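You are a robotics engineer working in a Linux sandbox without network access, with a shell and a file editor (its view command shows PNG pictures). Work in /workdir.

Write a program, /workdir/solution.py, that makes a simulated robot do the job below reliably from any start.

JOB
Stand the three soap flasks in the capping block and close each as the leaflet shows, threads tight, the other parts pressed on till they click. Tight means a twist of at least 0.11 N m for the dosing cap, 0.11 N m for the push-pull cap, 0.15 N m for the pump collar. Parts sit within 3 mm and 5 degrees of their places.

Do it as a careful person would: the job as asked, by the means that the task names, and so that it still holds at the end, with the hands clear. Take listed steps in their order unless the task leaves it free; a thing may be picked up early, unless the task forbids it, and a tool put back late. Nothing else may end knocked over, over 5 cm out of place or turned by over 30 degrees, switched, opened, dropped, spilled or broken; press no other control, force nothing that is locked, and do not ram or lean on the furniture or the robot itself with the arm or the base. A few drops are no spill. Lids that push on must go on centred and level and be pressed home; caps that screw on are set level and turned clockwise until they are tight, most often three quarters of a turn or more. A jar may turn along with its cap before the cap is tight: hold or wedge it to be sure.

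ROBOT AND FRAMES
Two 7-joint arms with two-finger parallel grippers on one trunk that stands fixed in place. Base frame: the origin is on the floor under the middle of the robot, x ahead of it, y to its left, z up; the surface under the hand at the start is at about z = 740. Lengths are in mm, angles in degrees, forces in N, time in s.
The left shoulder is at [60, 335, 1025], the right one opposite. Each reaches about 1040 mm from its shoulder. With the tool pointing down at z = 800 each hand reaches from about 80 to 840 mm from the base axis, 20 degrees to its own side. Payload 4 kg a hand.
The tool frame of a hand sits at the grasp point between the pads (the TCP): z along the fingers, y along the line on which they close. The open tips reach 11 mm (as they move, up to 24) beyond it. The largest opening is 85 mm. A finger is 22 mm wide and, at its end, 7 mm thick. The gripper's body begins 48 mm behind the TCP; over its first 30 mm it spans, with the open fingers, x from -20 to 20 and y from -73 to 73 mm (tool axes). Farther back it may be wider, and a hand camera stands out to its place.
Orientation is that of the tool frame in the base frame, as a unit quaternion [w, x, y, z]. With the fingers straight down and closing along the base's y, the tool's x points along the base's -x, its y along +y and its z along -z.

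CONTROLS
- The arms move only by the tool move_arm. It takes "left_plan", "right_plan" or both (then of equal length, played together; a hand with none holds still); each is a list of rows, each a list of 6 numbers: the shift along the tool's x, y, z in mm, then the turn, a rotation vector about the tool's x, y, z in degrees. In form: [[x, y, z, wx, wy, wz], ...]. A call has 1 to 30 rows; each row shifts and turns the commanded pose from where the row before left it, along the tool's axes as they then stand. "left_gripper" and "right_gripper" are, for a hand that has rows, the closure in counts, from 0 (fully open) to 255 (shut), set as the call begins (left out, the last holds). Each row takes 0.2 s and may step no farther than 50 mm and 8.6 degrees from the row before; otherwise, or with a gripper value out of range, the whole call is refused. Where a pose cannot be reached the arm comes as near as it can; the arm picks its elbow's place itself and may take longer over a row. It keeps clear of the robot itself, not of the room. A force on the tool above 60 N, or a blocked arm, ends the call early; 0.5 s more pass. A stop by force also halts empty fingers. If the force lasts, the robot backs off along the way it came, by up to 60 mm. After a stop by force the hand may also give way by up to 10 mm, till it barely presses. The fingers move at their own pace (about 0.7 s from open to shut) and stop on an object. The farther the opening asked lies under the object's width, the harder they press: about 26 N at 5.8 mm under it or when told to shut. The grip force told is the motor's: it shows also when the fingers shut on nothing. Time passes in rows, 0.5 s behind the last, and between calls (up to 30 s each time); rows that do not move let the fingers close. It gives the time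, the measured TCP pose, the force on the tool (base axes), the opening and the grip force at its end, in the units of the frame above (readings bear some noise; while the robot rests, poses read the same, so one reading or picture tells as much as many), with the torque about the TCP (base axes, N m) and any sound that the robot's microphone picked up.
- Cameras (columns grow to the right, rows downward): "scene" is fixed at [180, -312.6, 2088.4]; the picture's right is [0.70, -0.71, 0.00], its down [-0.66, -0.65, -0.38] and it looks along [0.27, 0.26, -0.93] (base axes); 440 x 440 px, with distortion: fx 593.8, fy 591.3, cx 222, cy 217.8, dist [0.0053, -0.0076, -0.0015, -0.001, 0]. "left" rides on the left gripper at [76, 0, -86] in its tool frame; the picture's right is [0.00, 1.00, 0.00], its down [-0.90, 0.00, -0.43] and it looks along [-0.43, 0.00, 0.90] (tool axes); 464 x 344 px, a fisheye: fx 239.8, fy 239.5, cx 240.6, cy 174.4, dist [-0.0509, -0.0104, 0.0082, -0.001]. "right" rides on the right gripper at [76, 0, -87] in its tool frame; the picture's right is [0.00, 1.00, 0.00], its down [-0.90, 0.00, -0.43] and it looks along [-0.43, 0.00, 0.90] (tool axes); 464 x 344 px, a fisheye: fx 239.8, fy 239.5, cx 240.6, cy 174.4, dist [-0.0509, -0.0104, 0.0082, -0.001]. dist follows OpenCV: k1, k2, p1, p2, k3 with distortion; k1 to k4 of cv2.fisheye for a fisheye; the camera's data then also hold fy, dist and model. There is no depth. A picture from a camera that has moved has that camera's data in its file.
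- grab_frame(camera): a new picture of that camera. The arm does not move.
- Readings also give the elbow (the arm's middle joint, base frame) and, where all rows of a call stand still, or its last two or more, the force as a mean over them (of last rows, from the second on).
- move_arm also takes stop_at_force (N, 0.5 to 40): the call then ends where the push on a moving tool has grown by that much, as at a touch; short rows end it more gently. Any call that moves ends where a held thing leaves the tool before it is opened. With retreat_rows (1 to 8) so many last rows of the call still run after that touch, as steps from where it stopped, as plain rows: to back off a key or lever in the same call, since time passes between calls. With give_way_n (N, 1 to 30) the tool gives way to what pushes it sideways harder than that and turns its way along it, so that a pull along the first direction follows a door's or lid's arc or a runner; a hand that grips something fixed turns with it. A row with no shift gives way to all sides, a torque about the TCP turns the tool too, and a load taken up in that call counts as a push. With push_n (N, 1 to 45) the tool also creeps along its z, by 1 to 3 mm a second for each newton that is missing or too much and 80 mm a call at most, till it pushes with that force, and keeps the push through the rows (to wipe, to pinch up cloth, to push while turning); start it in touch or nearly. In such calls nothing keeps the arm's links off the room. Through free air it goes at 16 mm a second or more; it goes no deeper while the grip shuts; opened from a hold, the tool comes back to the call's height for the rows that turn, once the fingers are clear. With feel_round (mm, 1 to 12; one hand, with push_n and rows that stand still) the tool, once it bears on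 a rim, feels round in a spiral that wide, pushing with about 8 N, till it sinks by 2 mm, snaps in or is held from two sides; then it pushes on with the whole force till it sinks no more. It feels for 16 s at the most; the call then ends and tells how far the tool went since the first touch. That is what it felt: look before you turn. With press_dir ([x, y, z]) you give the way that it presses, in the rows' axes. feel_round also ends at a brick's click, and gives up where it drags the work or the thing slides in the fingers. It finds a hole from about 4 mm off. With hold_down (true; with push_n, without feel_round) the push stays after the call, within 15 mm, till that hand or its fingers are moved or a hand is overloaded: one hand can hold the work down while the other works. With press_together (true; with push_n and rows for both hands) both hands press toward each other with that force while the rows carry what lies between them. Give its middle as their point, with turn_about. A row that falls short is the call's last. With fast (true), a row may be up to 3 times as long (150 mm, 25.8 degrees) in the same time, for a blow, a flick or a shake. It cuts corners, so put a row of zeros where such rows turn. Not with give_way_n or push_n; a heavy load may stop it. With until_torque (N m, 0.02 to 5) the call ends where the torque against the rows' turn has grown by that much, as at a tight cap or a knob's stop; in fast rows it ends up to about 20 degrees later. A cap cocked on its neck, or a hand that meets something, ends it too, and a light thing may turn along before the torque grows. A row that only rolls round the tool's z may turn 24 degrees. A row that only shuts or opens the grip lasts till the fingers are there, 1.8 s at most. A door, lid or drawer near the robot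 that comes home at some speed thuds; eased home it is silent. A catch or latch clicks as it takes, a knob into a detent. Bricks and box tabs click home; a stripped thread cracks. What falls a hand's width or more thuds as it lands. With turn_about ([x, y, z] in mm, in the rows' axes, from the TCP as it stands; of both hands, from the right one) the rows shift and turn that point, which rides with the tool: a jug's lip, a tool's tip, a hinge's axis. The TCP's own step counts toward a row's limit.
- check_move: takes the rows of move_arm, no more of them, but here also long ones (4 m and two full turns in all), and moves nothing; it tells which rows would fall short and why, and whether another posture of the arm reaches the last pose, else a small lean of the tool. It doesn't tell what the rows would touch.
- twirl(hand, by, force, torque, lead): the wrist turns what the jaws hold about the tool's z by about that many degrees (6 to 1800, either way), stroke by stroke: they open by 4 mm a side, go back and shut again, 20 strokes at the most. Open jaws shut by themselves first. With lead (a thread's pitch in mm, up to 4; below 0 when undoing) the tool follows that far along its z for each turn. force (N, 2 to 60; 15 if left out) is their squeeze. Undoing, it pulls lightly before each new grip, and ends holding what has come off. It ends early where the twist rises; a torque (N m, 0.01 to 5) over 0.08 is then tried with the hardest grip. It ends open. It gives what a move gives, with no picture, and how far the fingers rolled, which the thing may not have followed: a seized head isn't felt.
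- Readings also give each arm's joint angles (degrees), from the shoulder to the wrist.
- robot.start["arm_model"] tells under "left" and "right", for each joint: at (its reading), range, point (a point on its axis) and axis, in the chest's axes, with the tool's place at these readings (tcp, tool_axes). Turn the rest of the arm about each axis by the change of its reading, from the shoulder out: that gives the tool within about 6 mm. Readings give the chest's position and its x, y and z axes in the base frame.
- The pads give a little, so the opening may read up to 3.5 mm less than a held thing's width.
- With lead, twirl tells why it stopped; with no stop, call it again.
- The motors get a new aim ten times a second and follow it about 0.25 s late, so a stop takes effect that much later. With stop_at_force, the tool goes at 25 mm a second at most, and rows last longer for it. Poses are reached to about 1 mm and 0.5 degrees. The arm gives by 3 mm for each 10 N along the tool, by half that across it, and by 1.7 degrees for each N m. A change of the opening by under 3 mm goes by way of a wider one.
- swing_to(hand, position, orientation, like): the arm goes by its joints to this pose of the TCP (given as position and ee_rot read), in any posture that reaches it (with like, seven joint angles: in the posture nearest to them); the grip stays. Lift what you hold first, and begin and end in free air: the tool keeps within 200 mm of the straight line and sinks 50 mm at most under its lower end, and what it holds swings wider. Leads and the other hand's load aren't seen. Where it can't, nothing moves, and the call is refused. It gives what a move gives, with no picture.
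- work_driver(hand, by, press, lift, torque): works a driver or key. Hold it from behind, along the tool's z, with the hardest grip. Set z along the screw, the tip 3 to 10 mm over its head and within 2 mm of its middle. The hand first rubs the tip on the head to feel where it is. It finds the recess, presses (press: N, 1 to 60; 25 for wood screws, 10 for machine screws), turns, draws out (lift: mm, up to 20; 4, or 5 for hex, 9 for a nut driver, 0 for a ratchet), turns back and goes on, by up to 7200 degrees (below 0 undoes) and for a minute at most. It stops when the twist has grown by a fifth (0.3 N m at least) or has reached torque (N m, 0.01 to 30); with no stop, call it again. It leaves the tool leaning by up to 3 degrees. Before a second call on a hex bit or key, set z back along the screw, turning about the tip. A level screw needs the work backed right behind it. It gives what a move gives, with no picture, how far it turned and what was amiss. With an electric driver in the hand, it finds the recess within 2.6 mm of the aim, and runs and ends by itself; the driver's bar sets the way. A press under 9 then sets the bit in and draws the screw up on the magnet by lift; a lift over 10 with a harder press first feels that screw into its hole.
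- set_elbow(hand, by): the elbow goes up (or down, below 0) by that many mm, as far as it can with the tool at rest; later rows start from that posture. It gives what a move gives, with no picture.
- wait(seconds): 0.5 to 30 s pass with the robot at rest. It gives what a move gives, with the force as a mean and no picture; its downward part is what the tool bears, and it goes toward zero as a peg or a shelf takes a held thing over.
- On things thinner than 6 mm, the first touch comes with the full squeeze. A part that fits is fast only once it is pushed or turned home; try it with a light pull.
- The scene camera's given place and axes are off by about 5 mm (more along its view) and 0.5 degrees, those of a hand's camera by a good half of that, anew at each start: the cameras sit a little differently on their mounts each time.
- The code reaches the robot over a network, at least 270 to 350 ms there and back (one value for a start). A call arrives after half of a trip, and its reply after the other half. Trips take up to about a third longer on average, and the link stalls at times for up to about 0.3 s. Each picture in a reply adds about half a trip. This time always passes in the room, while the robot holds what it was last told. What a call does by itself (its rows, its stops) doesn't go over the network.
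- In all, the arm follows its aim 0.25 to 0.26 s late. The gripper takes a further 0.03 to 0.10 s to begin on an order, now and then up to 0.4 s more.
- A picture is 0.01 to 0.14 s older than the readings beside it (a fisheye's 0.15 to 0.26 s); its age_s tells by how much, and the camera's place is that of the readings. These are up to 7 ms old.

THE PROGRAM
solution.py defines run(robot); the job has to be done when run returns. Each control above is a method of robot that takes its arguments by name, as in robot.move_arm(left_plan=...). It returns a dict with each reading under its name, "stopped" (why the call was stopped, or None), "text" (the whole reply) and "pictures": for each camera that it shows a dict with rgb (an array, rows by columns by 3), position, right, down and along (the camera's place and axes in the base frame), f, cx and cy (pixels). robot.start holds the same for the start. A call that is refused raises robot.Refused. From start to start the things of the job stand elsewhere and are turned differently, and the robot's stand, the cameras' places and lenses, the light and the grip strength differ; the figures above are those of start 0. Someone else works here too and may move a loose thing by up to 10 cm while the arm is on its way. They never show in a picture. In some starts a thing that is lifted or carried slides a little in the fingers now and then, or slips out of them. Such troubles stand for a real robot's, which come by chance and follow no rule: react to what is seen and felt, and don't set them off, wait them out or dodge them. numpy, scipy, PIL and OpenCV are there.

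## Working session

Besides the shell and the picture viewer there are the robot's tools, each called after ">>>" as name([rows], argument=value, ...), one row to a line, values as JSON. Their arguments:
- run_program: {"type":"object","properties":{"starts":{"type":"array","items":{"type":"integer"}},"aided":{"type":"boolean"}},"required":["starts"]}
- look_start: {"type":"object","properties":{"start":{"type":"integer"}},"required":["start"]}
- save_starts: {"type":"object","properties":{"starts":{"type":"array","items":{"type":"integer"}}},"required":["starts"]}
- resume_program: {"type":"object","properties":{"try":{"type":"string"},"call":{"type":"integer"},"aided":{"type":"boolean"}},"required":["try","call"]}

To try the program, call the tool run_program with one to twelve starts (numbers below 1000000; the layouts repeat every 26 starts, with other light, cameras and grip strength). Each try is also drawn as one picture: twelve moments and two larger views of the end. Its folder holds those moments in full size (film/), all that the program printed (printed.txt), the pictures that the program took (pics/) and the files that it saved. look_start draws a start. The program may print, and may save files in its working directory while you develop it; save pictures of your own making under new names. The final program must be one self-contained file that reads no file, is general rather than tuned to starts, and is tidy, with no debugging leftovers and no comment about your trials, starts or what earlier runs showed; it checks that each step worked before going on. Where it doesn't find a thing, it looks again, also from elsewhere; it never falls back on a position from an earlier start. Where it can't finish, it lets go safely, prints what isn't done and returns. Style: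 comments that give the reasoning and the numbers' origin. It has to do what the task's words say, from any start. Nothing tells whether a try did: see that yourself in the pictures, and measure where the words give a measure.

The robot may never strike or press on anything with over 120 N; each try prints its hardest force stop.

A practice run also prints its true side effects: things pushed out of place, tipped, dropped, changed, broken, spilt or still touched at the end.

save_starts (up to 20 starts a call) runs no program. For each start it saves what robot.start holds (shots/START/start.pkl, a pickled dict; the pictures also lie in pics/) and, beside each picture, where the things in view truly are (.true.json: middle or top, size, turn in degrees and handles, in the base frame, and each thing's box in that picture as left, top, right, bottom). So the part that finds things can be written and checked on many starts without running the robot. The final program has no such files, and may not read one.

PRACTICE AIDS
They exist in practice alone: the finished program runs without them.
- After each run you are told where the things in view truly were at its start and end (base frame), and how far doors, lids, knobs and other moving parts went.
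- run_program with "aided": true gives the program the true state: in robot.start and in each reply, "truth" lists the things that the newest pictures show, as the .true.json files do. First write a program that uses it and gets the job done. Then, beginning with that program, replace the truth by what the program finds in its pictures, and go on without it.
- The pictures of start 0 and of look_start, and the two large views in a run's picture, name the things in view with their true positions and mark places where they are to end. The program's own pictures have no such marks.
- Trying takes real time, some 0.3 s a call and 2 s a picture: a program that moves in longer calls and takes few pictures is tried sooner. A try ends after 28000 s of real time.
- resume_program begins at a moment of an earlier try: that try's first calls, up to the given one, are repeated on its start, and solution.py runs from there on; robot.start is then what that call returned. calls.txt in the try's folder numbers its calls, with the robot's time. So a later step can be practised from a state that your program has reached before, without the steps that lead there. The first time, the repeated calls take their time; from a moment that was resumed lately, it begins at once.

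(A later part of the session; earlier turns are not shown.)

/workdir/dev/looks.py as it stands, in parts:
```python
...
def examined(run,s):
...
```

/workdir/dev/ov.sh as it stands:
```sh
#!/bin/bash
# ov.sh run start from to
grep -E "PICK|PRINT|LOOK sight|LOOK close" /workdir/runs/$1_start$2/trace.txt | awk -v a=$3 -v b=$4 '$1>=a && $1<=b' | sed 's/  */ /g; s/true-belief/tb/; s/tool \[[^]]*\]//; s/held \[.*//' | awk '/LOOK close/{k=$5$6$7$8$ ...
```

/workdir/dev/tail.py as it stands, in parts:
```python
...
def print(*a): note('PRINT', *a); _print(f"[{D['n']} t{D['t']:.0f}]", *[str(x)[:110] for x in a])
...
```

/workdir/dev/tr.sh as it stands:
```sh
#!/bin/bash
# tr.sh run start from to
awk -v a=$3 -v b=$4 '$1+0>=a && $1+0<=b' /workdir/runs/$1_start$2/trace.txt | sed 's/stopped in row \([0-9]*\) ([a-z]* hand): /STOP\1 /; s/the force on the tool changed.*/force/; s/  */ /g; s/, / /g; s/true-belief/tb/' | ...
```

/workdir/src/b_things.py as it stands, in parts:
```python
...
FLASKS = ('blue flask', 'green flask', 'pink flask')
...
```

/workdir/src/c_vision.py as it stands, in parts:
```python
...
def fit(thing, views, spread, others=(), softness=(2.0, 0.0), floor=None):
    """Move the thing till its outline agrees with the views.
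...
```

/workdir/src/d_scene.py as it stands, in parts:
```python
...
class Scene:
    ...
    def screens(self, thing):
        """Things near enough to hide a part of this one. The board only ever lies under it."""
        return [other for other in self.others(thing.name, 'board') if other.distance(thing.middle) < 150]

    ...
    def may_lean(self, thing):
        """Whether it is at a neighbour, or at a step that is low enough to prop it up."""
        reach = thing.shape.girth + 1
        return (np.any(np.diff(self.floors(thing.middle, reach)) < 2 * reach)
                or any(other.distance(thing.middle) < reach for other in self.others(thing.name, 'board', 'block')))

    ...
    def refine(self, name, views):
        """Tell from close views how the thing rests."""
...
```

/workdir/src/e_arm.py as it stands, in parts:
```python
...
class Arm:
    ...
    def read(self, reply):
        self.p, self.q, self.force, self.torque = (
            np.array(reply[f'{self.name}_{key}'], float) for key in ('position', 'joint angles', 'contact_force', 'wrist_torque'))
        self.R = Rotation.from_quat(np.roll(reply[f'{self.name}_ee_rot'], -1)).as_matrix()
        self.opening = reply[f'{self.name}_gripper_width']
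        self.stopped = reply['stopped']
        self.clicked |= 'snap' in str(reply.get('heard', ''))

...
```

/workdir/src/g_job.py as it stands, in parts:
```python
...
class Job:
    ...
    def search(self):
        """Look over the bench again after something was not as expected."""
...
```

```bash
cd /workdir/dev; cat > t8.py <<'E'
from looks import *
from multiprocessing import Pool
def one(a):
    run,s=a;out=[]
    for g in examined(run,s):
        name=g[0]['name']
        if name not in FLASKS or len(g)<3: continue
        S=g[-1]['S'];views=[l['view'] for l in g];T={}
        for l in g: T.update(l['truth'])
        tr=T.get(name)
        t0=time.time();S.refine(name,views);t=S[name];t1=time.time()
        f=fit(t,views,(15,15,15,20,20,20),S.screens(t),(6,3,1.5,0))
        e=lambda x:(np.array(tr['centre'])-x.middle).round(1)
        out.append(f"{run}/{s} {g[0]['n']} true t{tr['tilt']} | fit t{t.tilt:.0f} {e(t)} m{t.match:.2f} lean{int(S.may_lean(t))} | free t{f.tilt:.0f} {e(f)} m{f.match:.2f} {t1-t0:.0f}s")
    return out
if __name__=='__main__':
    for r in Pool(2).imap(one,[('037',131),('037',130),('037',139),('036',24),('032',2),('033',122),('027',13)]): print('\n'.join(r),flush=True)
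E
timeout 550 python t8.py | sed 's/  */ /g'
```

```text
037/131 193 true t112 | fit t90 [-12.6 -6.4 8. ] m0.29 lean0 | free t64 [-9. 3.2 -2.9] m0.42 4s
037/131 234 true t112 | fit t90 [-4.1 -5.9 8. ] m0.30 lean0 | free t112 [ 1.5 -0.3 -0.2] m0.84 4s
037/131 270 true t90 | fit t90 [-0. 0.5 0.2] m0.69 lean0 | free t92 [ 0.3 0.5 -1.7] m0.70 5s
037/131 295 true t0 | fit t0 [ 0.2 -0.6 0. ] m0.72 lean0 | free t1 [ 0.3 -0.8 -0.3] m0.75 3s
037/131 337 true t20 | fit t16 [-3.6 -3.5 18.1] m0.40 lean1 | free t19 [ 1.1 -0.2 -3.9] m0.60 9s
037/131 371 true t20 | fit t19 [-6.2 1.2 17.9] m0.44 lean1 | free t22 [-0.3 -0. -3.3] m0.61 9s
037/131 405 true t20 | fit t19 [-6.2 0.9 17.9] m0.45 lean1 | free t22 [-0.3 -0.1 -3.4] m0.61 9s
037/131 441 true t20 | fit t19 [-6.3 1.2 17.9] m0.47 lean1 | free t21 [-0.3 0.1 -3.3] m0.63 9s
037/131 477 true t19 | fit t19 [-5.7 1.4 17.9] m0.46 lean1 | free t20 [ 0.4 0.2 -3.6] m0.61 9s
037/130 24 true t0 | fit t0 [ 0. -1. 0.] m0.64 lean0 | free t1 [ 0.3 -0.8 -0.5] m0.66 3s
037/130 87 true t90 | fit t90 [-0.1 -0.8 0.2] m0.83 lean0 | free t90 [-0.1 -0.8 0.1] m0.84 5s
037/130 122 true t90 | fit t90 [0.1 0.2 0.2] m0.84 lean0 | free t90 [ 0. 0.3 -0.3] m0.84 6s
037/130 141 true t90 | fit t90 [-0.2 -0.6 0.2] m0.77 lean0 | free t90 [-0.3 -0.3 -0.6] m0.78 6s
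037/130 159 true t90 | fit t90 [-0.2 0.3 0.2] m0.85 lean0 | free t90 [-0. 0.4 -0.6] m0.86 6s
037/130 205 true t90 | fit t90 [ 0.2 -0.7 0.2] m0.78 lean0 | free t90 [ 0.2 -0.7 -1.8] m0.84 4s
037/130 228 true t0 | fit t0 [-0.2 -1.3 0. ] m0.66 lean0 | free t3 [-0.8 -2.6 -2.2] m0.63 3s
037/130 272 true t90 | fit t90 [-0.3 -0.4 0. ] m0.80 lean0 | free t91 [-0.4 -0.4 -1.9] m0.84 4s
037/130 293 true t0 | fit t0 [-0.6 -0.9 0. ] m0.79 lean0 | free t2 [-0.5 -1.3 -0.9] m0.80 3s

036/24 98 true t90 | fit t90 [ 0.1 -0.3 0.2] m0.81 lean0 | free t90 [ 0.1 -0.4 0.4] m0.80 5s
032/2 57 true t90 | fit t90 [0.5 0.5 0. ] m0.84 lean0 | free t90 [ 0.5 0.6 -0. ] m0.88 4s
032/2 79 true t90 | fit t90 [0.5 0.2 0. ] m0.83 lean0 | free t89 [ 0.5 0.7 -0.5] m0.84 3s
032/2 102 true t0 | fit t0 [0.3 0.5 0. ] m0.77 lean0 | free t1 [0.5 0.7 0.3] m0.77 3s
032/2 202 true t90 | fit t90 [-0.3 0.8 0. ] m0.83 lean0 | free t90 [-0.4 0.8 -0. ] m0.83 4s
032/2 235 true t90 | fit t90 [0.6 0.4 0.2] m0.83 lean0 | free t90 [ 0.7 0.4 -0.2] m0.83 4s
032/2 256 true t90 | fit t90 [0. 0.2 0.2] m0.85 lean0 | free t90 [-0.1 0.2 0.2] m0.86 3s
032/2 279 true t0 | fit t0 [0.8 0. 0. ] m0.80 lean0 | free t1 [1. 0.1 1.2] m0.79 3s
033/122 111 true t90 | fit t90 [-0.8 1.2 0. ] m0.80 lean0 | free t91 [-1.1 1.5 0. ] m0.76 3s
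033/122 144 true t90 | fit t90 [-0.9 0.9 0. ] m0.79 lean0 | free t91 [-1.3 1.3 0.3] m0.78 3s
033/122 165 true t90 | fit t90 [0.8 0.2 0. ] m0.83 lean0 | free t90 [ 0.9 0.2 -0.5] m0.82 3s
033/122 204 true t90 | fit t90 [0.2 0.4 0. ] m0.83 lean0 | free t90 [ 0. -0.3 0.6] m0.84 3s
033/122 242 true t90 | fit t90 [0.1 0.4 0. ] m0.84 lean0 | free t90 [-0.2 -0.2 0.1] m0.86 3s
033/122 265 true t0 | fit t0 [0.5 0.1 0. ] m0.81 lean0 | free t1 [0.6 0. 0.8] m0.82 3s
027/13 91 true t90 | fit t90 [ 0.5 -0.1 0.2] m0.80 lean0 | free t90 [ 0.7 -0.1 -0.6] m0.81 3s
027/13 150 true t90 | fit t90 [-0.1 -0.8 0.2] m0.81 lean0 | free t90 [ 0. -0.8 -0.2] m0.81 5s
027/13 176 true t90 | fit t90 [ 0.8 -0.1 0.2] m0.79 lean0 | free t90 [ 0.8 -0.1 -0.5] m0.80 4s
027/13 219 true t90 | fit t90 [-0.3 -0.7 0.2] m0.80 lean0 | free t90 [-0.3 -0.8 -0.6] m0.82 3s
027/13 244 true t90 | fit t90 [-0.1 0.1 0.2] m0.80 lean0 | free t90 [-0. 0. -0.6] m0.80 3s
027/13 273 true t0 | fit t0 [ 0.1 -1. 0. ] m0.74 lean0 | free t1 [ 0.3 -1.1 -0.3] m0.74 3s
```

```bash
cd /workdir; dev/tr.sh 037 135 260 272 170; echo; dev/ov.sh 037 137 349 560 | cut -c1-150; dev/tr.sh 037 137 396 412 150; echo;  dev/ov.sh 037 143 440 520; dev/tr.sh 037 143 452 470 150
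```

```text
260 t792 LOOK close_ups dosing cap tb [-0.3 -0.3 -1. ] tool [ 0.6 -0.4 0.8] tilt 90 yaw 69.0 foot 737.0
261 t800 . sw r travel<close_ups 0 [420.4 -239.5 878.7] e [0.2 0.4 0.2] F [0.2 0.0 -0.2] Tz -0.01 w 84.9 0.2 
262 t800 LOOK close_ups dosing cap tb [-0.3 -0.3 -1. ] tool [0.9 0.2 0.5] tilt 90 yaw 69.0 foot 737.0
263 t805 . sw r travel<close_ups 0 [456.9 -196.0 889.5] e [-0.1 0.2 0. ] F [0.3 -0.2 0.5] Tz 0.0 w 84.9 0.0 
264 t805 LOOK close_ups dosing cap tb [-0.3 -0.3 -1. ] tool [0.3 0.4 0.9] tilt 90 yaw 69.0 foot 737.0
265 t808 . sw r travel<close_ups 0 [392.2 -172.2 884.4] e [-0.5 0.1 0. ] F [-0.1 -0.3 0.0] Tz 0.0 w 84.9 0.1 
266 t808 LOOK close_ups dosing cap tb [-0.3 -0.3 -1. ] tool [-0.3 0.4 1. ] tilt 90 yaw 69.0 foot 737.0
266 t808 == MOUNT dosing cap
266 t808 PICK dosing cap right lean 44/46 cost 18 open 50 from [ 453.3 -191.2 758. ] tilt 90 to [ 460. -140. 740.] held [17.8 0. 30.4]
267 t812 . mo r set_opening<travel 1 [392.3 -172.2 884.3] e [-0.4 0.1 -0.1] F [0.0 0.3 -0.2] Tz -0.01 w 49.9 0.1 
268 t814 . sw r travel<sight 0 [392.2 -172.0 980.4] e [-0.1 0.2 0.4] F [-0.3 0.2 0.5] Tz -0.01 w 49.9 0.1 
269 t820 . sw r travel<sight 0 [421.8 -179.1 825.3] e [ 0.1 -0.3 0.1] F [-0.6 -0.4 0.1] Tz 0.03 w 49.9 0.0 
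270 t820 LOOK sight dosing cap tb [ 0.4 -0.1 -1. ] tool [-0.4 -0. 1. ] tilt 90 yaw 69.0 foot 737.0
270 t820 TRACK dosing cap match 0.90 False
270 t820 PRINT dosing cap: a place is out of reach
271 t822 . mo r rise<free_hands 2 [421.6 -177.6 855.6] e [-0.1 1.2 0.4] F [-0.3 0.0 0.5] Tz -0.01 w 49.9 0.1 
272 t829 . sw r park<search 0 [400.1 -350.2 1070.0] e [ 0.1 -0.2 0. ] F [0.0 0.3 -0.5] Tz 0.01 w 49.9 0.2 

349 t1036 PRINT DROP push-pull cap [642. 2.3 899.4]
351 t1039 PRINT push-pull cap: the push-pull cap slipped out of the fingers
373 t1099 PICK push-pull cap right lean 12/12 cost 8 open 44 from [557.4 -73.7 740. ] tilt 0 to [660.9 -1.1 853. ] 
376 t1107 LOOK sight push-pull cap tb [ 4.6 3.7 -5. ]  tilt 122 yaw 133.0 foot 728.0
436 t1208 PRINT push-pull cap: the push-pull cap would not go on
466 t1281 PICK push-pull cap left lean 12/12 cost 9 open 44 from [478.2 0.2 740. ] tilt 0 to [660.9 -1.1 853. ] 
469 t1290 LOOK sight push-pull cap tb [ 1.8 4.8 -6. ]  tilt 121 yaw 164.0 foot 728.0
529 t1389 PRINT push-pull cap: the push-pull cap would not go on
396 t1144 . mo r bear_down<set_on 15 [661.3 -1.7 895.2] e [ 0.4 0.8 14.4] F [0.2 -0.6 0.1] Tz 0.01 w 30.4 39.9 STOP11 force
397 t1145 . mo r bear_down<set_on 8 [661.1 -1.8 895.0] e [-0.2 -0.1 14.2] F [-0.2 -0.5 0.0] Tz 0.0 w 30.2 39.7 STOP4 force
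398 t1146 . mo r rise<caught 1 [661.5 -2.6 903.1] e [ 0.4 -0.8 0.1] F [0.4 0.0 0.2] Tz 0.01 w 30.2 40.2 
399 t1148 . wa r weigh<caught 0 [661.5 -2.6 903.1] e [ 0.4 -0.8 0.1] F [-1.2 -0.3 -1.0] Tz 0.03 w 30.2 40.1 
400 t1149 . mo r rise<set_on 1 [661.4 -2.9 910.5] e [ 0.3 -1.1 0.8] F [-0.5 -0.7 0.4] Tz -0.04 w 30.2 39.7 
401 t1150 . sw r set_on<mount 0 [659.4 -3.8 910.6] e [0.1 0.3 0.8] F [0.3 0.0 0.0] Tz -0.03 w 30.2 39.3 
402 t1153 . mo r bear_down<set_on 15 [659.4 -3.9 895.4] e [ 0.1 0.2 15.4] F [-0.3 0.4 0.7] Tz 0.0 w 30.2 40.0 STOP11 force
403 t1155 . mo r bear_down<set_on 8 [659.4 -3.7 895.2] e [ 0. 0.2 14.4] F [-0.2 -0.2 1.2] Tz 0.0 w 30.2 40.2 STOP4 force
404 t1156 . mo r rise<caught 1 [659.3 -2.5 903.1] e [-0.1 1.2 -0.1] F [-0.1 0.2 -0.7] Tz 0.0 w 30.2 40.0 
405 t1158 . wa r weigh<caught 0 [659.4 -2.5 903.4] e [0. 1.2 0.2] F [0.3 0.2 -0.4] Tz -0.01 w 30.2 39.4 
406 t1158 . mo r rise<set_on 1 [659.9 -3.6 910.7] e [0.5 0.1 0.8] F [-1.4 -0.7 -0.1] Tz 0.01 w 30.2 40.0 
407 t1160 . sw r set_on<mount 0 [661.1 -5.4 910.8] e [0.2 0.3 1. ] F [-0.2 0.2 0.9] Tz -0.02 w 30.2 40.0 
408 t1163 . mo r bear_down<set_on 16 [661.2 -4.8 895.8] e [ 0.3 0.9 16. ] F [-0.6 -0.2 1.0] Tz -0.02 w 30.2 39.8 STOP11 force
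409 t1164 . mo r bear_down<set_on 8 [661.1 -5.6 896.1] e [-0.1 -0.8 15.3] F [-0.1 0.6 0.6] Tz 0.02 w 30.2 39.7 STOP4 force
410 t1165 . mo r rise<caught 1 [661.5 -5.6 903.1] e [ 0.4 0. -1. ] F [-0.6 0.6 -1.2] Tz 0.0 w 30.2 39.5 
411 t1167 . wa r weigh<caught 0 [661.4 -5.3 903.2] e [ 0.3 0.3 -0.9] F [-0.3 -0.2 0.4] Tz -0.02 w 30.2 39.8 
412 t1168 . mo r rise<set_on 1 [661.2 -5.5 909.9] e [ 0.1 0.1 -0.9] F [0.3 0.2 -0.2] Tz 0.0 w 30.2 39.7 

440 t1197 LOOK sight collar tb [-3.3 0.3 0. ]  tilt 0 yaw -63.0 foot 740.0
500 t1318 PRINT collar: the collar would not go on
452 t1220 . mo r rise<set_on 2 [657.6 15.3 940.5] e [-0.4 -0.4 0.3] F [0.7 -1.1 0.8] Tz 0.05 w 33.0 39.3 
453 t1221 . sw r set_on<mount 0 [659.1 15.3 940.0] e [0.2 0.2 0.3] F [0.3 -0.1 -0.6] Tz 0.0 w 33.0 39.8 
454 t1226 . mo r bear_down<set_on 30 [658.4 16.6 901.8] e [-0.5 1.5 20.4] F [-0.9 -0.1 0.9] Tz 0.01 w 33.0 39.6 STOP23 force
455 t1228 . mo r bear_down<set_on 11 [659.1 15.7 901.6] e [ 0.7 -0.9 19.9] F [1.3 0.7 0.2] Tz 0.0 w 33.0 40.0 STOP4 force
456 t1229 . mo r rise<caught 1 [657.4 15.5 908.8] e [-1.7 -0.2 -0.8] F [-0.2 -0.2 -0.1] Tz 0.01 w 33.0 39.8 
457 t1231 . wa r weigh<caught 0 [657.4 15.5 908.9] e [-1.7 -0.2 -0.7] F [-0.1 -0.2 -0.7] Tz -0.03 w 33.0 39.2 
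458 t1232 . mo r rise<set_on 2 [659.5 14.9 940.1] e [ 0.4 -0.8 -0.4] F [0.0 -0.1 -0.2] Tz -0.03 w 33.0 39.6 
459 t1233 . sw r set_on<mount 0 [657.9 16.8 939.6] e [ 0.6 0.1 -0.1] F [-0.3 -0.3 0.4] Tz 0.01 w 33.0 40.0 
460 t1238 . mo r bear_down<set_on 29 [657.6 16.5 901.6] e [ 0.3 -0.2 19.8] F [0.6 0.0 0.8] Tz 0.0 w 33.0 39.9 STOP23 force
461 t1240 . mo r bear_down<set_on 10 [657.6 16.5 901.7] e [ 0. 0. 20.] F [0.5 -0.1 0.2] Tz -0.01 w 33.0 39.9 STOP4 force
462 t1241 . mo r rise<caught 1 [656.7 16.0 910.1] e [-0.9 -0.5 0.4] F [0.7 -0.5 0.1] Tz 0.02 w 33.0 40.3 
463 t1243 . wa r weigh<caught 0 [656.8 16.1 910.6] e [-0.8 -0.4 0.9] F [0.9 0.3 -0.1] Tz -0.02 w 33.0 39.4 
464 t1244 . mo r rise<set_on 2 [658.1 16.0 939.1] e [ 0.5 -0.5 -0.2] F [-0.2 -0.1 0.1] Tz -0.03 w 33.0 40.0 
465 t1245 . sw r set_on<mount 0 [655.8 15.7 939.8] e [0.1 0.6 0.1] F [-0.5 0.8 -0.4] Tz -0.04 w 33.0 39.1 
466 t1251 . mo r bear_down<set_on 30 [656.4 15.8 901.7] e [ 0.7 0.7 20.1] F [0.1 -0.4 0.2] Tz -0.01 w 33.0 39.5 STOP23 force
467 t1252 . mo r bear_down<set_on 10 [656.4 15.7 901.7] e [ 0. -0.1 20. ] F [-0.3 0.3 0.6] Tz 0.01 w 33.0 39.3 STOP3 force
468 t1253 . mo r rise<caught 1 [655.6 15.3 908.7] e [-0.8 -0.4 -1. ] F [-0.5 1.2 0.2] Tz -0.01 w 33.0 39.5 
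469 t1255 . wa r weigh<caught 0 [655.9 15.3 909.6] e [-0.5 -0.4 -0.1] F [-0.5 -0.5 -0.3] Tz 0.02 w 33.0 40.4 
470 t1256 . mo r rise<set_on 2 [657.1 16.8 940.0] e [ 0.7 1.1 -0.7] F [-1.0 0.9 -0.3] Tz 0.0 w 33.0 40.5 
```

```bash
cd /workdir; dev/tr.sh 037 143 424 452 165; dev/tr.sh 037 143 497 545 165 | grep -E "PICK|LOOK|TRACK|set_on|set_down|PRINT"; grep -h -A1 "LOOK sight collar" runs/03[1-7]*/trace.txt | grep -v "^--" | sed 's/  */ /g' | paste - - | awk '{print}' | sed 's/.*true-belief \(\[[^]]*\]\) tool \(\[[^]]*\]\).*match/\2/' | cut -c1-80 | head -50
```

```text
424 t1164 . sw r travel<sight 0 [766.8 -291.4 967.7] e [-0.1 0.4 0.2] F [0.0 0.2 0.4] Tz 0.0 w 28.6 0.1 
425 t1164 LOOK sight pump tb [-0.8 0.2 0. ] tool [-0.7 -0.4 -0.2] tilt 0 yaw -87.0 foot 753.0
425 t1164 TRACK pump match 0.64 ('err' array([-1.5 0.5 -0. ]))
426 t1166 . sw r take_hold<pick 0 [766.1 -290.9 904.4] e [0.1 0.6 0.6] F [-1.1 0.4 0.5] Tz -0.02 w 28.6 0.0 
427 t1168 . mo r take_hold<pick 10 [765.4 -291.2 866.5] e [-0.6 0.3 -1. ] F [0.1 -0.7 0.2] Tz 0.0 w 28.6 0.1 
428 t1170 . mo r set_opening<grip 1 [765.3 -291.0 866.6] e [-0.7 0.5 -0.9] F [0.2 0.0 0.4] Tz -0.02 w 14.0 39.9 
429 t1172 . mo r rise<pick 6 [765.0 -291.4 966.6] e [-1. 0.1 -0.9] F [-0.1 -0.3 -0.4] Tz -0.02 w 14.0 40.0 
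430 t1174 . sw r travel<set_on 0 [765.4 -291.7 1019.3] e [ 0.4 -0.3 -0.7] F [0.3 0.4 -0.1] Tz 0.01 w 14.0 39.7 
431 t1176 . sw r travel<set_on 0 [658.6 14.5 1011.6] e [-0. 0.3 0.1] F [-0.5 -0.3 -0.5] Tz 0.0 w 14.0 39.6 
432 t1177 . sw r set_on<mount 0 [658.8 14.3 994.0] e [0.2 0.1 0.5] F [0.6 -0.8 0.3] Tz -0.01 w 14.0 39.1 
433 t1184 . mo r bear_down<set_on 30 [659.7 14.8 896.6] e [1.1 0.6 8.6] F [-0.8 -0.7 -0.1] Tz 0.01 w 14.0 39.8 STOP30 force
434 t1185 . mo r set_opening<release 1 [659.8 14.9 896.5] e [ 0.1 0.1 -0.1] F [-0.5 -0.3 0.2] Tz 0.03 w 27.9 0.2 
435 t1187 . mo r rise<let_go 3 [658.9 14.0 948.5] e [-0.8 -0.8 -0.4] F [0.5 -0.1 -0.6] Tz 0.01 w 27.9 0.0 
436 t1187 LOOK confirm pump tb [0.8 0.3 0. ] tool [0.7 0.4 0.1] tilt 0 yaw -57.0 foot 783.0
436 t1187 TRACK pump match 0.56 ('err' array([-1.1 -0.1 -0. ]))
436 t1187 == MOUNT collar
436 t1187 PICK collar right lean 24/24 cost 6 open 46 from [586.3 49.7 740. ] tilt 0 to [660.4 16. 855. ] held [-10.6 0. 27.3]
437 t1192 . mo r set_opening<travel 1 [659.0 14.1 948.5] e [-0.7 -0.7 -0.4] F [0.4 0.0 0.5] Tz -0.02 w 46.9 0.1 
438 t1195 . sw r travel<sight 0 [584.6 48.9 940.6] e [-0.3 -0.3 0.6] F [0.4 -0.7 -0.5] Tz 0.02 w 46.9 0.0 
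439 t1197 . sw r travel<sight 0 [584.6 49.6 808.4] e [-0.3 0.4 -0.1] F [0.6 -0.5 -1.3] Tz 0.01 w 46.9 0.0 
440 t1197 LOOK sight collar tb [-3.3 0.3 0. ] tool [-2.7 -1.4 -1.2] tilt 0 yaw -63.0 foot 740.0
440 t1197 TRACK collar match 0.90 ('err' array([ 0.3 -0.6 -0. ]))
441 t1198 . sw r take_hold<pick 0 [583.9 49.2 793.7] e [0.2 0.1 0.2] F [-0.2 0.1 -0.7] Tz 0.0 w 46.9 0.0 
442 t1201 . mo r take_hold<pick 7 [582.0 48.6 768.7] e [-1.7 -0.5 -0.5] F [0.2 0.2 -1.1] Tz -0.02 w 46.9 0.2 
443 t1202 . mo r set_opening<grip 1 [582.4 48.8 769.7] e [-1.3 -0.3 0.5] F [0.6 0.0 1.4] Tz -0.03 w 33.0 40.0 
444 t1203 . mo r rise<pick 2 [584.0 48.6 805.6] e [ 0.3 -0.5 -2.9] F [0.0 -0.2 0.0] Tz 0.01 w 33.0 40.4 
445 t1206 . sw r travel<set_on 0 [583.5 48.7 980.5] e [-0.5 0.1 0.5] F [0.3 -0.6 -0.2] Tz -0.05 w 33.0 40.0 
446 t1207 . sw r travel<set_on 0 [657.3 15.3 957.2] e [ 0. 0.2 -0.5] F [0.0 -0.4 -0.7] Tz -0.03 w 33.0 40.0 
447 t1209 . sw r set_on<mount 0 [657.5 15.3 939.3] e [ 0.2 0.2 -0.4] F [1.3 -0.2 -0.4] Tz -0.01 w 33.0 39.8 
448 t1214 . mo r bear_down<set_on 29 [658.1 15.8 901.8] e [ 0.8 0.7 19.7] F [0.6 0.6 0.7] Tz -0.03 w 33.0 39.9 STOP23 force
449 t1216 . mo r bear_down<set_on 11 [658.0 15.7 901.7] e [-0.1 -0.1 20. ] F [0.5 0.4 0.1] Tz 0.01 w 33.0 39.7 STOP4 force
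450 t1217 . mo r rise<caught 1 [658.5 14.8 909.2] e [ 0.5 -0.9 -0.5] F [0.7 1.0 0.5] Tz 0.01 w 33.0 40.1 
451 t1218 . wa r weigh<caught 0 [658.4 14.9 909.5] e [ 0.4 -0.8 -0.2] F [1.4 0.2 -0.2] Tz -0.02 w 33.0 39.7 
452 t1220 . mo r rise<set_on 2 [657.6 15.3 940.5] e [-0.4 -0.4 0.3] F [0.7 -1.1 0.8] Tz 0.05 w 33.0 39.3 
497 t1314 . mo r bear_down<set_on 8 [659.6 13.1 897.6] e [-0.1 -0.2 15.9] F [0.1 0.6 -0.1] Tz -0.02 w 33.0 39.8 STOP4 force
500 t1318 . mo r rise<set_on 2 [657.3 12.5 940.8] e [-2.3 -0.6 0.7] F [-0.6 0.2 -0.4] Tz -0.03 w 33.0 40.6 
500 t1318 PRINT collar: the collar would not go on
504 t1325 . sw r travel<set_down 0 [477.2 18.8 940.3] e [ 0.2 -0.1 0.3] F [-0.3 0.6 -0.1] Tz 0.0 w 33.0 39.8 
505 t1326 . sw r travel<set_down 0 [477.3 18.7 858.5] e [ 0.3 -0.2 -0.2] F [-0.1 -0.3 0.2] Tz 0.0 w 33.0 39.9 
506 t1330 . mo r set_down<put_down 16 [478.1 20.5 799.8] e [1.1 1.6 1.1] F [0.0 0.5 0.2] Tz -0.01 w 33.0 39.6 
507 t1335 . mo r bear_down<set_down 22 [477.3 18.9 769.8] e [ 0.3 0. 13.1] F [-0.7 -0.4 1.2] Tz -0.01 w 33.0 39.9 STOP19 force
530 t1402 TRACK pump head match 0.80 ('err' array([-0.1 -0.7 0. ]))
532 t1409 LOOK close_ups collar tb [-3.9 1.1 -0. ] tool [ 0.9 -3.9 -0.7] tilt 0 yaw -64.0 foot 740.0
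534 t1419 LOOK close_ups collar tb [-3.9 1.1 -0. ] tool [ 3. 1.1 -2.5] tilt 0 yaw -64.0 foot 740.0
536 t1424 LOOK close_ups collar tb [-3.9 1.1 -0. ] tool [-1. 3.9 0.5] tilt 0 yaw -64.0 foot 740.0
538 t1428 LOOK close_ups collar tb [-3.9 1.1 -0. ] tool [-2.9 2.8 -0.3] tilt 0 yaw -64.0 foot 740.0
538 t1428 PICK collar left lean 12/12 cost 4 open 46 from [478.4 18.7 740. ] tilt 0 to [660.4 16. 855. ] held [-4.2 0. 28.5]
541 t1432 LOOK sight collar tb [-0.4 0.3 -0. ] tool [-0.5 0.2 -0.1] tilt 0 yaw -64.0 foot 740.0
541 t1432 TRACK collar match 0.91 ('err' array([-0.5 -1.1 0. ]))
[-1.5 0.7 -0.3] 0.91 ('err', array([-0.3, -1.1, -0. ]))
[-1.7 -1.7 -0.4] 0.89 ('err', array([ 1.4, -0.5, -0. ]))
201 t496 LOOK sight collar true-belief [-50.2 -44.6 0. ] tool [-52.4 -17.6 -38.1
[-0. -0.1 -0. ] 0.91 ('err', array([ 0.6, -0.5, 0. ]))
[-0.2 -2.3 0. ] 0.50 ('err', array([-1.2, 0.4, 0. ]))
[-0.6 -0.6 -0.4] 0.86 ('err', array([ 0.9, -1. , 0. ]))
[-2. -1. -0.4] 0.91 ('err', array([-0.6, -1.3, 0. ]))
[-2. -0.3 -0.4] 0.91 ('err', array([ 0.6, 0.1, -0. ]))
[-1.2 -0.2 -0.2] 0.91 ('err', array([ 0.5, 0.2, -0. ]))
[-0. 0.1 -0. ] 0.91 ('err', array([ 1.7, 0.1, -0. ]))
[-0.2 1.4 -0. ] 0.91 ('err', array([ 0.6, -0.8, -0. ]))
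[ 0.7 -0.7 0. ] 0.89 ('err', array([ 0.2, -0.9, -0. ]))
[-1.9 0.4 -0.4] 0.91 ('err', array([ 0.5, -1.3, -0. ]))
[-2.6 -0.4 -1.2] 0.90 ('err', array([ 0. , 1.1, -0. ]))
[ 0.4 -0.4 0.3] 0.80 ('err', array([ 0.8, 0.4, -0. ]))
[-3.4 -0.1 -0.7] 0.91 ('err', array([-0.4, -2.2, -0. ]))
[-0.7 -0.1 -0.2] 0.91 ('err', array([ 1. , -0.6, -0. ]))
[-1.1 2.9 4.5] 0.45 ('err', array([5.1, 0.1, 4.5]))
[-0.3 -0.3 -0.1] 0.91 ('err', array([-0.3, -0.8, 0. ]))
[-0.8 0.4 -0.2] 0.91 ('err', array([ 0.4, -1.2, 0. ]))
[ 0.8 -0.1 0.2] 0.91 ('err', array([ 0.5, -1.1, -0. ]))
236 t589 LOOK sight collar true-belief [-22.1 -53.1 0. ] tool [-16.4 55.1 -3.4] 
[-0.8 0.1 -0.2] 0.91 ('err', array([-0. , 0.1, 0. ]))
[-0.8 -0.1 -0.5] 0.85 ('err', array([ 0.9, -0.9, -0.5]))
[-3. -0.1 -0.6] 0.91 ('err', array([ 0.1, 0.2, -0. ]))
[-1.1 0.9 -0.2] 0.91 ('err', array([ 0.2, -0.7, -0. ]))
[ 0.3 -0.9 0. ] 0.83 ('err', array([ 0.2, -1.3, -0. ]))
[-0.7 -0.2 0.5] 0.74 ('err', array([0.8, 0.8, 0. ]))
[-1.1 -0.9 -0.2] 0.91 ('err', array([-0.2, -1.6, 0. ]))
[-0.6 1. -0.1] 0.91 ('err', array([-0.6, -0.5, -0. ]))
[-0.8 -1.1 0. ] 0.91 ('err', array([-1. , -1.8, -0. ]))
[0.6 0.3 0.7] 0.75 ('err', array([0.9, 0. , 0. ]))
[-1.9 -1.4 -0.4] 0.91 ('err', array([-0.4, -1.2, -0. ]))
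[ 0.2 -0.7 0.2] 0.81 ('err', array([ 1.1, -0.9, 0. ]))
[-1.4 -0.4 -0.3] 0.91 ('err', array([ 0. , -1.3, -0. ]))
[ 0.7 -0.1 0.3] 0.91 ('err', array([ 0.6, -0.4, -0. ]))
[-0.3 1.9 0. ] 0.91 ('err', array([ 1.7, -0.5, 0. ]))
[-0.1 0.9 -0.1] 0.91 ('err', array([ 1. , -0.4, -0. ]))
[-1.4 0. -0.3] 0.91 ('err', array([ 0.6, -0.7, -0. ]))
[-1. -0.8 -0.2] 0.91 ('err', array([-0.2, -0.7, -0. ]))
[ 0.7 -2.4 -0. ] 0.78 ('err', array([ 0.2, -0.4, -0. ]))
[-2.7 -1.4 -1.2] 0.90 ('err', array([ 0.3, -0.6, -0. ]))
[-0.5 0.2 -0.1] 0.91 ('err', array([-0.5, -1.1, 0. ]))
```

```bash
cd /workdir; python - <<'E'
import glob,re,collections
st=collections.defaultdict(list)
for f in sorted(glob.glob('runs/03[1-7]*/trace.txt')):
    L=open(f).read().split('\n');run=f.split('/')[1];cur=None
    for l in L:
        if ' PICK ' in l:
            name=re.search(r'PICK (.*?) (left|right)',l).group(1);cur=[name,run,0,[]];st[name].append(cur)
        if cur and 'sw' in l and 'set_on<mount' in l: cur[2]+=1;cur[3].append(None)
        if cur and 'bear_down<set_on' in l and cur[3]:
            cur[3][-1]=round(float(re.search(r'e \[([^\]]*)\]',l).group(1).split()[2]))
for n,v in st.items():
    v=[c for c in v if c[2]]
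    print(n,len(v),[(c[1][:3]+'/'+c[1][9:],c[3]) for c in v if c[2]>1])
E
```

```text
blue flask 64 [('036/4', [None, None]), ('036/6', [None, None])]
green flask 54 []
pink flask 56 [('037/131', [None, None, None]), ('037/131', [None, None, None])]
insert 58 [('036/7', [15, 15, 15, 15, 15, 15, 15, 15, 15]), ('036/7', [15, 15, 15, 15, 16, 15, 15, 12, 13]), ('036/7', [15, 15, 15, 15, 15, 15, 15, 15, 15]), ('036/7', [15, 15, 15, 15, 15, 15, 15, 15, 15]), ('036/7', [16, 16, 16, 16, 16, 16, 16, 16, 16]), ('036/7', [15, 15, 15, 15, 15, 15, 15, 15, 15]), ('036/7', [15, 15, 15, 15, 15, 15, 15, 15, 15]), ('037/130', [None, None]), ('037/134', [None, None]), ('037/134', [None, None]), ('037/136', [None, None, None]), ('037/138', [None, None]), ('037/139', [None, None]), ('037/144', [None, None])]
dosing cap 53 [('033/122', [42, 31, 31, 30, 30, 31, 31, 30, 31]), ('033/127', [14, 17, 15, 14, 15, 17, 7]), ('036/4', [None, None, None]), ('037/132', [None, None, None]), ('037/134', [None, None]), ('037/135', [None, None]), ('037/137', [None, None]), ('037/137', [None, None]), ('037/139', [None, None]), ('037/139', [None, None]), ('037/143', [None, None]), ('037/143', [None, None])]
push-pull cap 47 [('036/0', [17, 17, 17, 17, 8]), ('037/135', [None, None, None]), ('037/136', [None, None]), ('037/137', [None, None]), ('037/137', [14, 15, 14, 14, 15, 15, 14, 15, 16]), ('037/137', [15, 16, 16, 15, 15, 16, 16, 15, 17]), ('037/143', [None, None, None])]
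nozzle 46 [('036/6', [None, None]), ('036/8', [None, None]), ('037/132', [None, None]), ('037/132', [None, None]), ('037/133', [None, None])]
dust cover 45 [('031/107', [28, 28, 28, 12]), ('036/0', [None, None]), ('036/15', [None, None]), ('036/2', [None, None]), ('036/25', [None, None]), ('036/5', [None, None]), ('037/136', [None, None])]
pump 39 []
collar 41 [('031/106', [19, 8]), ('033/117', [19, 8]), ('033/119', [19, 8]), ('033/121', [27, 27, 26, 26, 26, 22, 24, 26, 26]), ('036/5', [19, 9]), ('036/8', [19, 8]), ('037/134', [14, 8]), ('037/143', [20, 20, 20, 20, 20, 16, 20, 20, 16])]
pump head 39 [('036/25', [24, 24, 12])]
```

```bash
cd /workdir; wc -l src/*; ls dev; cat dev/build.sh; cat src/a_head.py src/b_things.py
```

```text
    64 src/a_head.py
   156 src/b_things.py
   341 src/c_vision.py
   348 src/d_scene.py
   234 src/e_arm.py
   412 src/f_plan.py
   546 src/g_job.py
  2101 total
a.png
a16.png
a17.png
b.png
base.py
build.sh
cal1.py
cam.py
chk.py
data.py
dims.py
e.py
e7.py
e8.py
ev1.py
ev10.py
ev2.py
ev3.py
ev4.py
ev5.py
ev6.py
ev7.py
ev8.py
ev9.py
exp.py
lay.py
looks.py
mock.py
model.py
mont.py
mounts.pkl
o.py
ov.sh
pl.sh
prof
rp.py
run1.py
run2.py
run3.py
scene0.png
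scene1.png
scene2.png
scenes.pkl
show.py
src_021
st1.py
st2.py
st3.py
sub.py
t1.py
t2.py
t3.py
t4.py
t5.py
t6.py
t7.py
t8.py
t9.py
tail.py
tr.sh
truth.pkl
v1.py
v2.py
v3.py
vis.py
wt.py
x1.py
x2.py
x3.py
x4.py
x5.py
x6.py
x7.py
x8.py
x9.py
#!/bin/bash
# build.sh [dev files...]
cd /workdir; cat src/?_*.py > solution.py
for f in "$@"; do cat dev/$f.py >> solution.py; done
python -c "compile(open('solution.py').read(),'s','exec')" && wc -l solution.py
"""Stand three soap flasks in the capping block and close them as the leaflet shows.

Lengths are in mm, angles in degrees, forces in N, torques in N m.
"""
from functools import lru_cache
from itertools import permutations, product, takewhile

import cv2
import numpy as np
from scipy.spatial.transform import Rotation

# ---------------------------------------------------------------- geometry

UP = np.array([0.0, 0.0, 1.0])
EYE = np.eye(3)
DOWN = np.diag([-1.0, 1.0, -1.0])  # fingers down, closing along the base's y


def turn(vector):
    """Rotation matrix of a rotation vector in degrees."""
    return cv2.Rodrigues(np.radians(np.array(vector, float)))[0]


def turn_vector(R):
    return Rotation.from_matrix(R).as_rotvec(degrees=True)


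def yawed(angle):
    return turn([0, 0, angle])


def tool(yaw, lean=0.0):
    """Hand pointing down. With yaw 0 its camera is on the robot's side; lean > 0 lifts the camera."""
    return yawed(yaw) @ turn([0, lean, 0]) @ DOWN


def unit(v):
    return v / (np.sqrt(np.einsum('...i,...i', v, v))[..., None] + 1e-12)


def wrap(angle):
    return (np.asarray(angle) + 180) % 360 - 180


def heading(v):
    return float(np.degrees(np.arctan2(v[1], v[0])))


def angle_between(a, b):
    return float(np.degrees(np.arccos(np.clip(unit(a) @ unit(b), -1, 1))))


def ramp(x, zero, one):
    return np.clip((x - zero) / (one - zero), 0, 1)


def corners(low, high):
    return np.array([[x, y, z] for x in (low[0], high[0]) for y in (low[1], high[1]) for z in (low[2], high[2])], float)


def box_distance(X, low, high):
    gaps = [np.maximum(a - X[..., i], X[..., i] - b) for i, (a, b) in enumerate(zip(low, high))]
    return np.sqrt(sum(np.maximum(gap, 0) ** 2 for gap in gaps)) + np.minimum(np.maximum.reduce(gaps), 0)


# ---------------------------------------------------------------- the things

TABLE = 740.0  # height of the bench top, from the task


class Shape:
    """A solid as a union of convex pieces. Its origin is the middle of its base, z is its axis."""

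    def __init__(self, colour, pieces, under=()):
        self.colour = colour
        self.upper = pieces  # while it stands, the pieces under these are shaded, clear or in a holder
        self.pieces = [*pieces, *under]
        self.points = np.vstack(self.pieces)
        self.bounds = self.points.min(0), self.points.max(0)
        self.piece_bounds = [(piece.min(0), piece.max(0)) for piece in self.pieces]
        self.height = self.points[:, 2].max()
        self.heart = UP * (np.vstack(pieces)[:, 2].min() + self.height) / 2
        self.radius = np.hypot(self.points[:, 0], self.points[:, 1]).max()
        self.girth = self.points[:, 1].max()  # the radius, leaving out a spout


def rings(*sections, at=(0, 0)):
    """Convex piece spanned by circles, each given as (height, radius)."""
    a = np.radians(np.arange(0, 360, 15))
    return np.vstack([np.c_[at[0] + r * np.cos(a), at[1] + r * np.sin(a), np.full(len(a), h)] for h, r in sections])


def ovals(*sections):
    """Convex piece spanned by superellipses, each given as (height, half length, half width, exponent)."""
    a = np.radians(np.arange(5, 360, 10))
    c, s = np.cos(a), np.sin(a)
    return np.vstack([np.c_[x * np.sign(c) * np.abs(c) ** (2 / n), y * np.sign(s) * np.abs(s) ** (2 / n),
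                            np.full(len(a), h)] for h, x, y, n in sections])


def flask_shape(colour, neck):
    body = ovals((10, 26, 16.3, 4.2), (85, 26, 16.8, 4.2), (94, 22.8, 16.8, 3), (103, neck, neck, 2))
    return Shape(colour, [body, rings((103, neck), (120, neck))], [ovals((0, 26, 16.3, 4.2), (10, 26, 16.3, 4.2))])


# The sizes are measured from close pictures of the things, the heights on their seats by touch.
SPOUT = rings((0, 3), (31.5, 3)) @ turn([0, 90, 0]).T + [0, 0, 19.5]
SHAPES = {
    'blue flask': flask_shape('blue', 14.5),
    'green flask': flask_shape('green', 11),
    'pink flask': flask_shape('pink', 11.7),
    'insert': Shape('orange', [rings((0, 10.3), (9, 10.3)), rings((9, 13), (11, 13)), rings((11, 8), (27, 7))]),
    'dosing cap': Shape('red', [rings((0, 17.5), (38, 18), (40, 16))]),
    'push-pull cap': Shape('yellow', [rings((0, 15.3), (16.5, 15.3)), rings((16, 10.5), (21, 10.5)),
                                      rings((21, 4.3), (36, 4.3))]),
    'nozzle': Shape('navy', [rings((0, 8.6), (16.5, 9.2), (18, 7.8))]),
    'dust cover': Shape('mint', [rings((12, 13.4), (27, 13.4), (29, 12))], [rings((0, 13.8), (12, 13.8))]),
    'collar': Shape('black', [rings((0, 16.5), (16.5, 16.5), (18, 15))]),
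    'pump head': Shape('white', [rings((17.5, 12.5), (24, 12.5)), SPOUT], [rings((0, 7.3), (17.5, 7.3))]),
    'pump': Shape('white', [rings((85, 12.5), (87, 12.5)), rings((87, 7), (102, 7)), rings((102, 4), (116, 4))],
                  [rings((0, 2.5), (55, 2.5)), rings((55, 7), (85, 7))]),
    'tube': Shape('black', [rings((0, 10), (88, 10))]),
    'ring': Shape('black', [rings((0, 16.5), (12, 16.5))]),
    'peg': Shape('black', [rings((0, 4), (16, 4))]),
    'board': Shape('wood', [corners((-105, -100, 0), (105, 100, 10))]),
    'block': Shape('block', [corners((-34.7, -126.5, 0), (36.7, 126.5, 36))]),
    'leaflet': Shape('paper', [np.array([[x, y, z] for y in (-210, 210) for x, z in ((6, 0), (146, 265))], float)]),
}
# From close above, the collar's glossy top is as grey as the bench, so only its bore shows; the cover's wall pales.
FROM_ABOVE = {'collar': ('bore', [rings((18, 7.5))]), 'dust cover': ('mint', [rings((25, 13.4), (27, 13.4), (29, 12))])}
PITCH, POCKET_FLOOR = 84.2, 8.0  # spacing of the block's pockets, and their floor over the bench
ON_BOARD = {'tube': (68, -62, 10), 'peg': (0, -62, 10), 'ring': (-66, 62, 10)}
SHEET = np.array([-0.883, 0, 0.469])  # the leaflet's normal: it leans back by 28 degrees
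# Cups have the same outline either way up. For each: two radii between which its closed end is flat, and
# how uneven that ring may look: twice as much as a flat end does in close views, half as much as a hollow one.
CUPS = {'dosing cap': (4, 15, 0.55), 'nozzle': (3, 7, 0.6), 'dust cover': (3, 12, 0.22), 'collar': (9.5, 14, 0.6)}
FLASKS = ('blue flask', 'green flask', 'pink flask')
PARTS = ('insert', 'dosing cap', 'push-pull cap', 'nozzle', 'dust cover', 'collar', 'pump head')
# The leaflet's steps after the flasks, in its order. For each part: its flask, and the height of its base
# over the flask's base where it stops if it misses, where it rests when set on, and where it ends.
SEATS = {'insert': ('blue flask', 120, 113, 111), 'dosing cap': ('blue flask', 120, 112, 106),
         'push-pull cap': ('green flask', 120, 111, 105), 'nozzle': ('green flask', 141, 138, 128),
         'dust cover': ('green flask', 146, 126, 123), 'pump': ('pink flask', 120, 35, 35),
         'collar': ('pink flask', 122, 113, 107), 'pump head': ('pink flask', 151, 148, 139)}
ORDER = FLASKS + tuple(SEATS)


class Thing:
    def __init__(self, name, p, R=EYE):
        self.name, self.shape = name, SHAPES[name]
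        self.p, self.R = np.array(p, float), np.array(R, float)
        self.match = 0.0  # how well its outline agreed with the pictures, 0 to 1

    def moved(self, p=None, R=None):
        return Thing(self.name, self.p if p is None else p, self.R if R is None else R)

    def nudged(self, change):
        """Shifted by the first three numbers and turned about its middle by the last three."""
        Q, middle = turn(change[3:]), self.middle
        return self.moved(middle + change[:3] + Q @ (self.p - middle), Q @ self.R)

    def at(self, local):
        return np.asarray(local, float) @ self.R.T + self.p

    @property
    def middle(self):
        return self.at([0, 0, self.shape.height / 2])

    @property
    def heart(self):
        """The middle of what shows best."""
        return self.at(self.shape.heart if self.tilt < 45 else self.shape.points.mean(0))

    @property
    def tilt(self):
        return angle_between(self.R[:, 2], UP)

    @property
    def lies(self):
        return 45 < self.tilt < 135

    @property
    def bottom(self):
        return self.at(self.shape.points)[:, 2].min()

    @property
    def top(self):
        return self.at(self.shape.points)[:, 2].max()

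    def resting(self, floor):
        return self.moved(self.p + UP * (floor - self.bottom))

    def appearance(self, sight):
        """The colour and the pieces by which it is known at the end of this line of sight."""
        if self.name in FROM_ABOVE and unit(sight) @ self.R[:, 2] < -0.8 and np.linalg.norm(sight) < 220 and self.tilt < 15:
            return FROM_ABOVE[self.name]
        whole = self.tilt > 45 or (self.name == 'dust cover' and self.p[2] > TABLE + 100)
        return self.shape.colour, self.shape.pieces if whole else self.shape.upper

    def distance(self, X):
        """Signed distance of the points X from the thing's hull."""
        L, shape = (X - self.p) @ self.R, self.shape
        if self.name == 'leaflet':
            # Its foot plate and prop fill the space behind it.
            return np.maximum(box_distance(L, (0, -210, 0), (193, 210, 265)), L @ SHEET)
        if self.name == 'block':
            solid = np.minimum(box_distance(L, *shape.bounds), box_distance(L, (-14, -150, 0), (14, 150, 8)))
            L = L - np.clip(np.round(L[..., 1:2] / PITCH), -1, 1) * [0, PITCH, 0]
            return np.maximum(solid, -box_distance(L, (-17.7, -27, POCKET_FLOOR), (17.7, 27, 200)))
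        if self.name == 'board':
            return box_distance(L, *shape.bounds)
        nearest, r = np.inf, np.hypot(L[..., 0], L[..., 1])
        for low, high in shape.piece_bounds:
            if abs(low[0] + high[1]) < 0.01:  # a round piece
                piece = box_distance(np.stack([r, L[..., 2]], -1), (-high[0], low[2]), (high[0], high[2]))
            else:
                piece = box_distance(L, low, high)
            nearest = np.minimum(nearest, piece)
        return nearest
```

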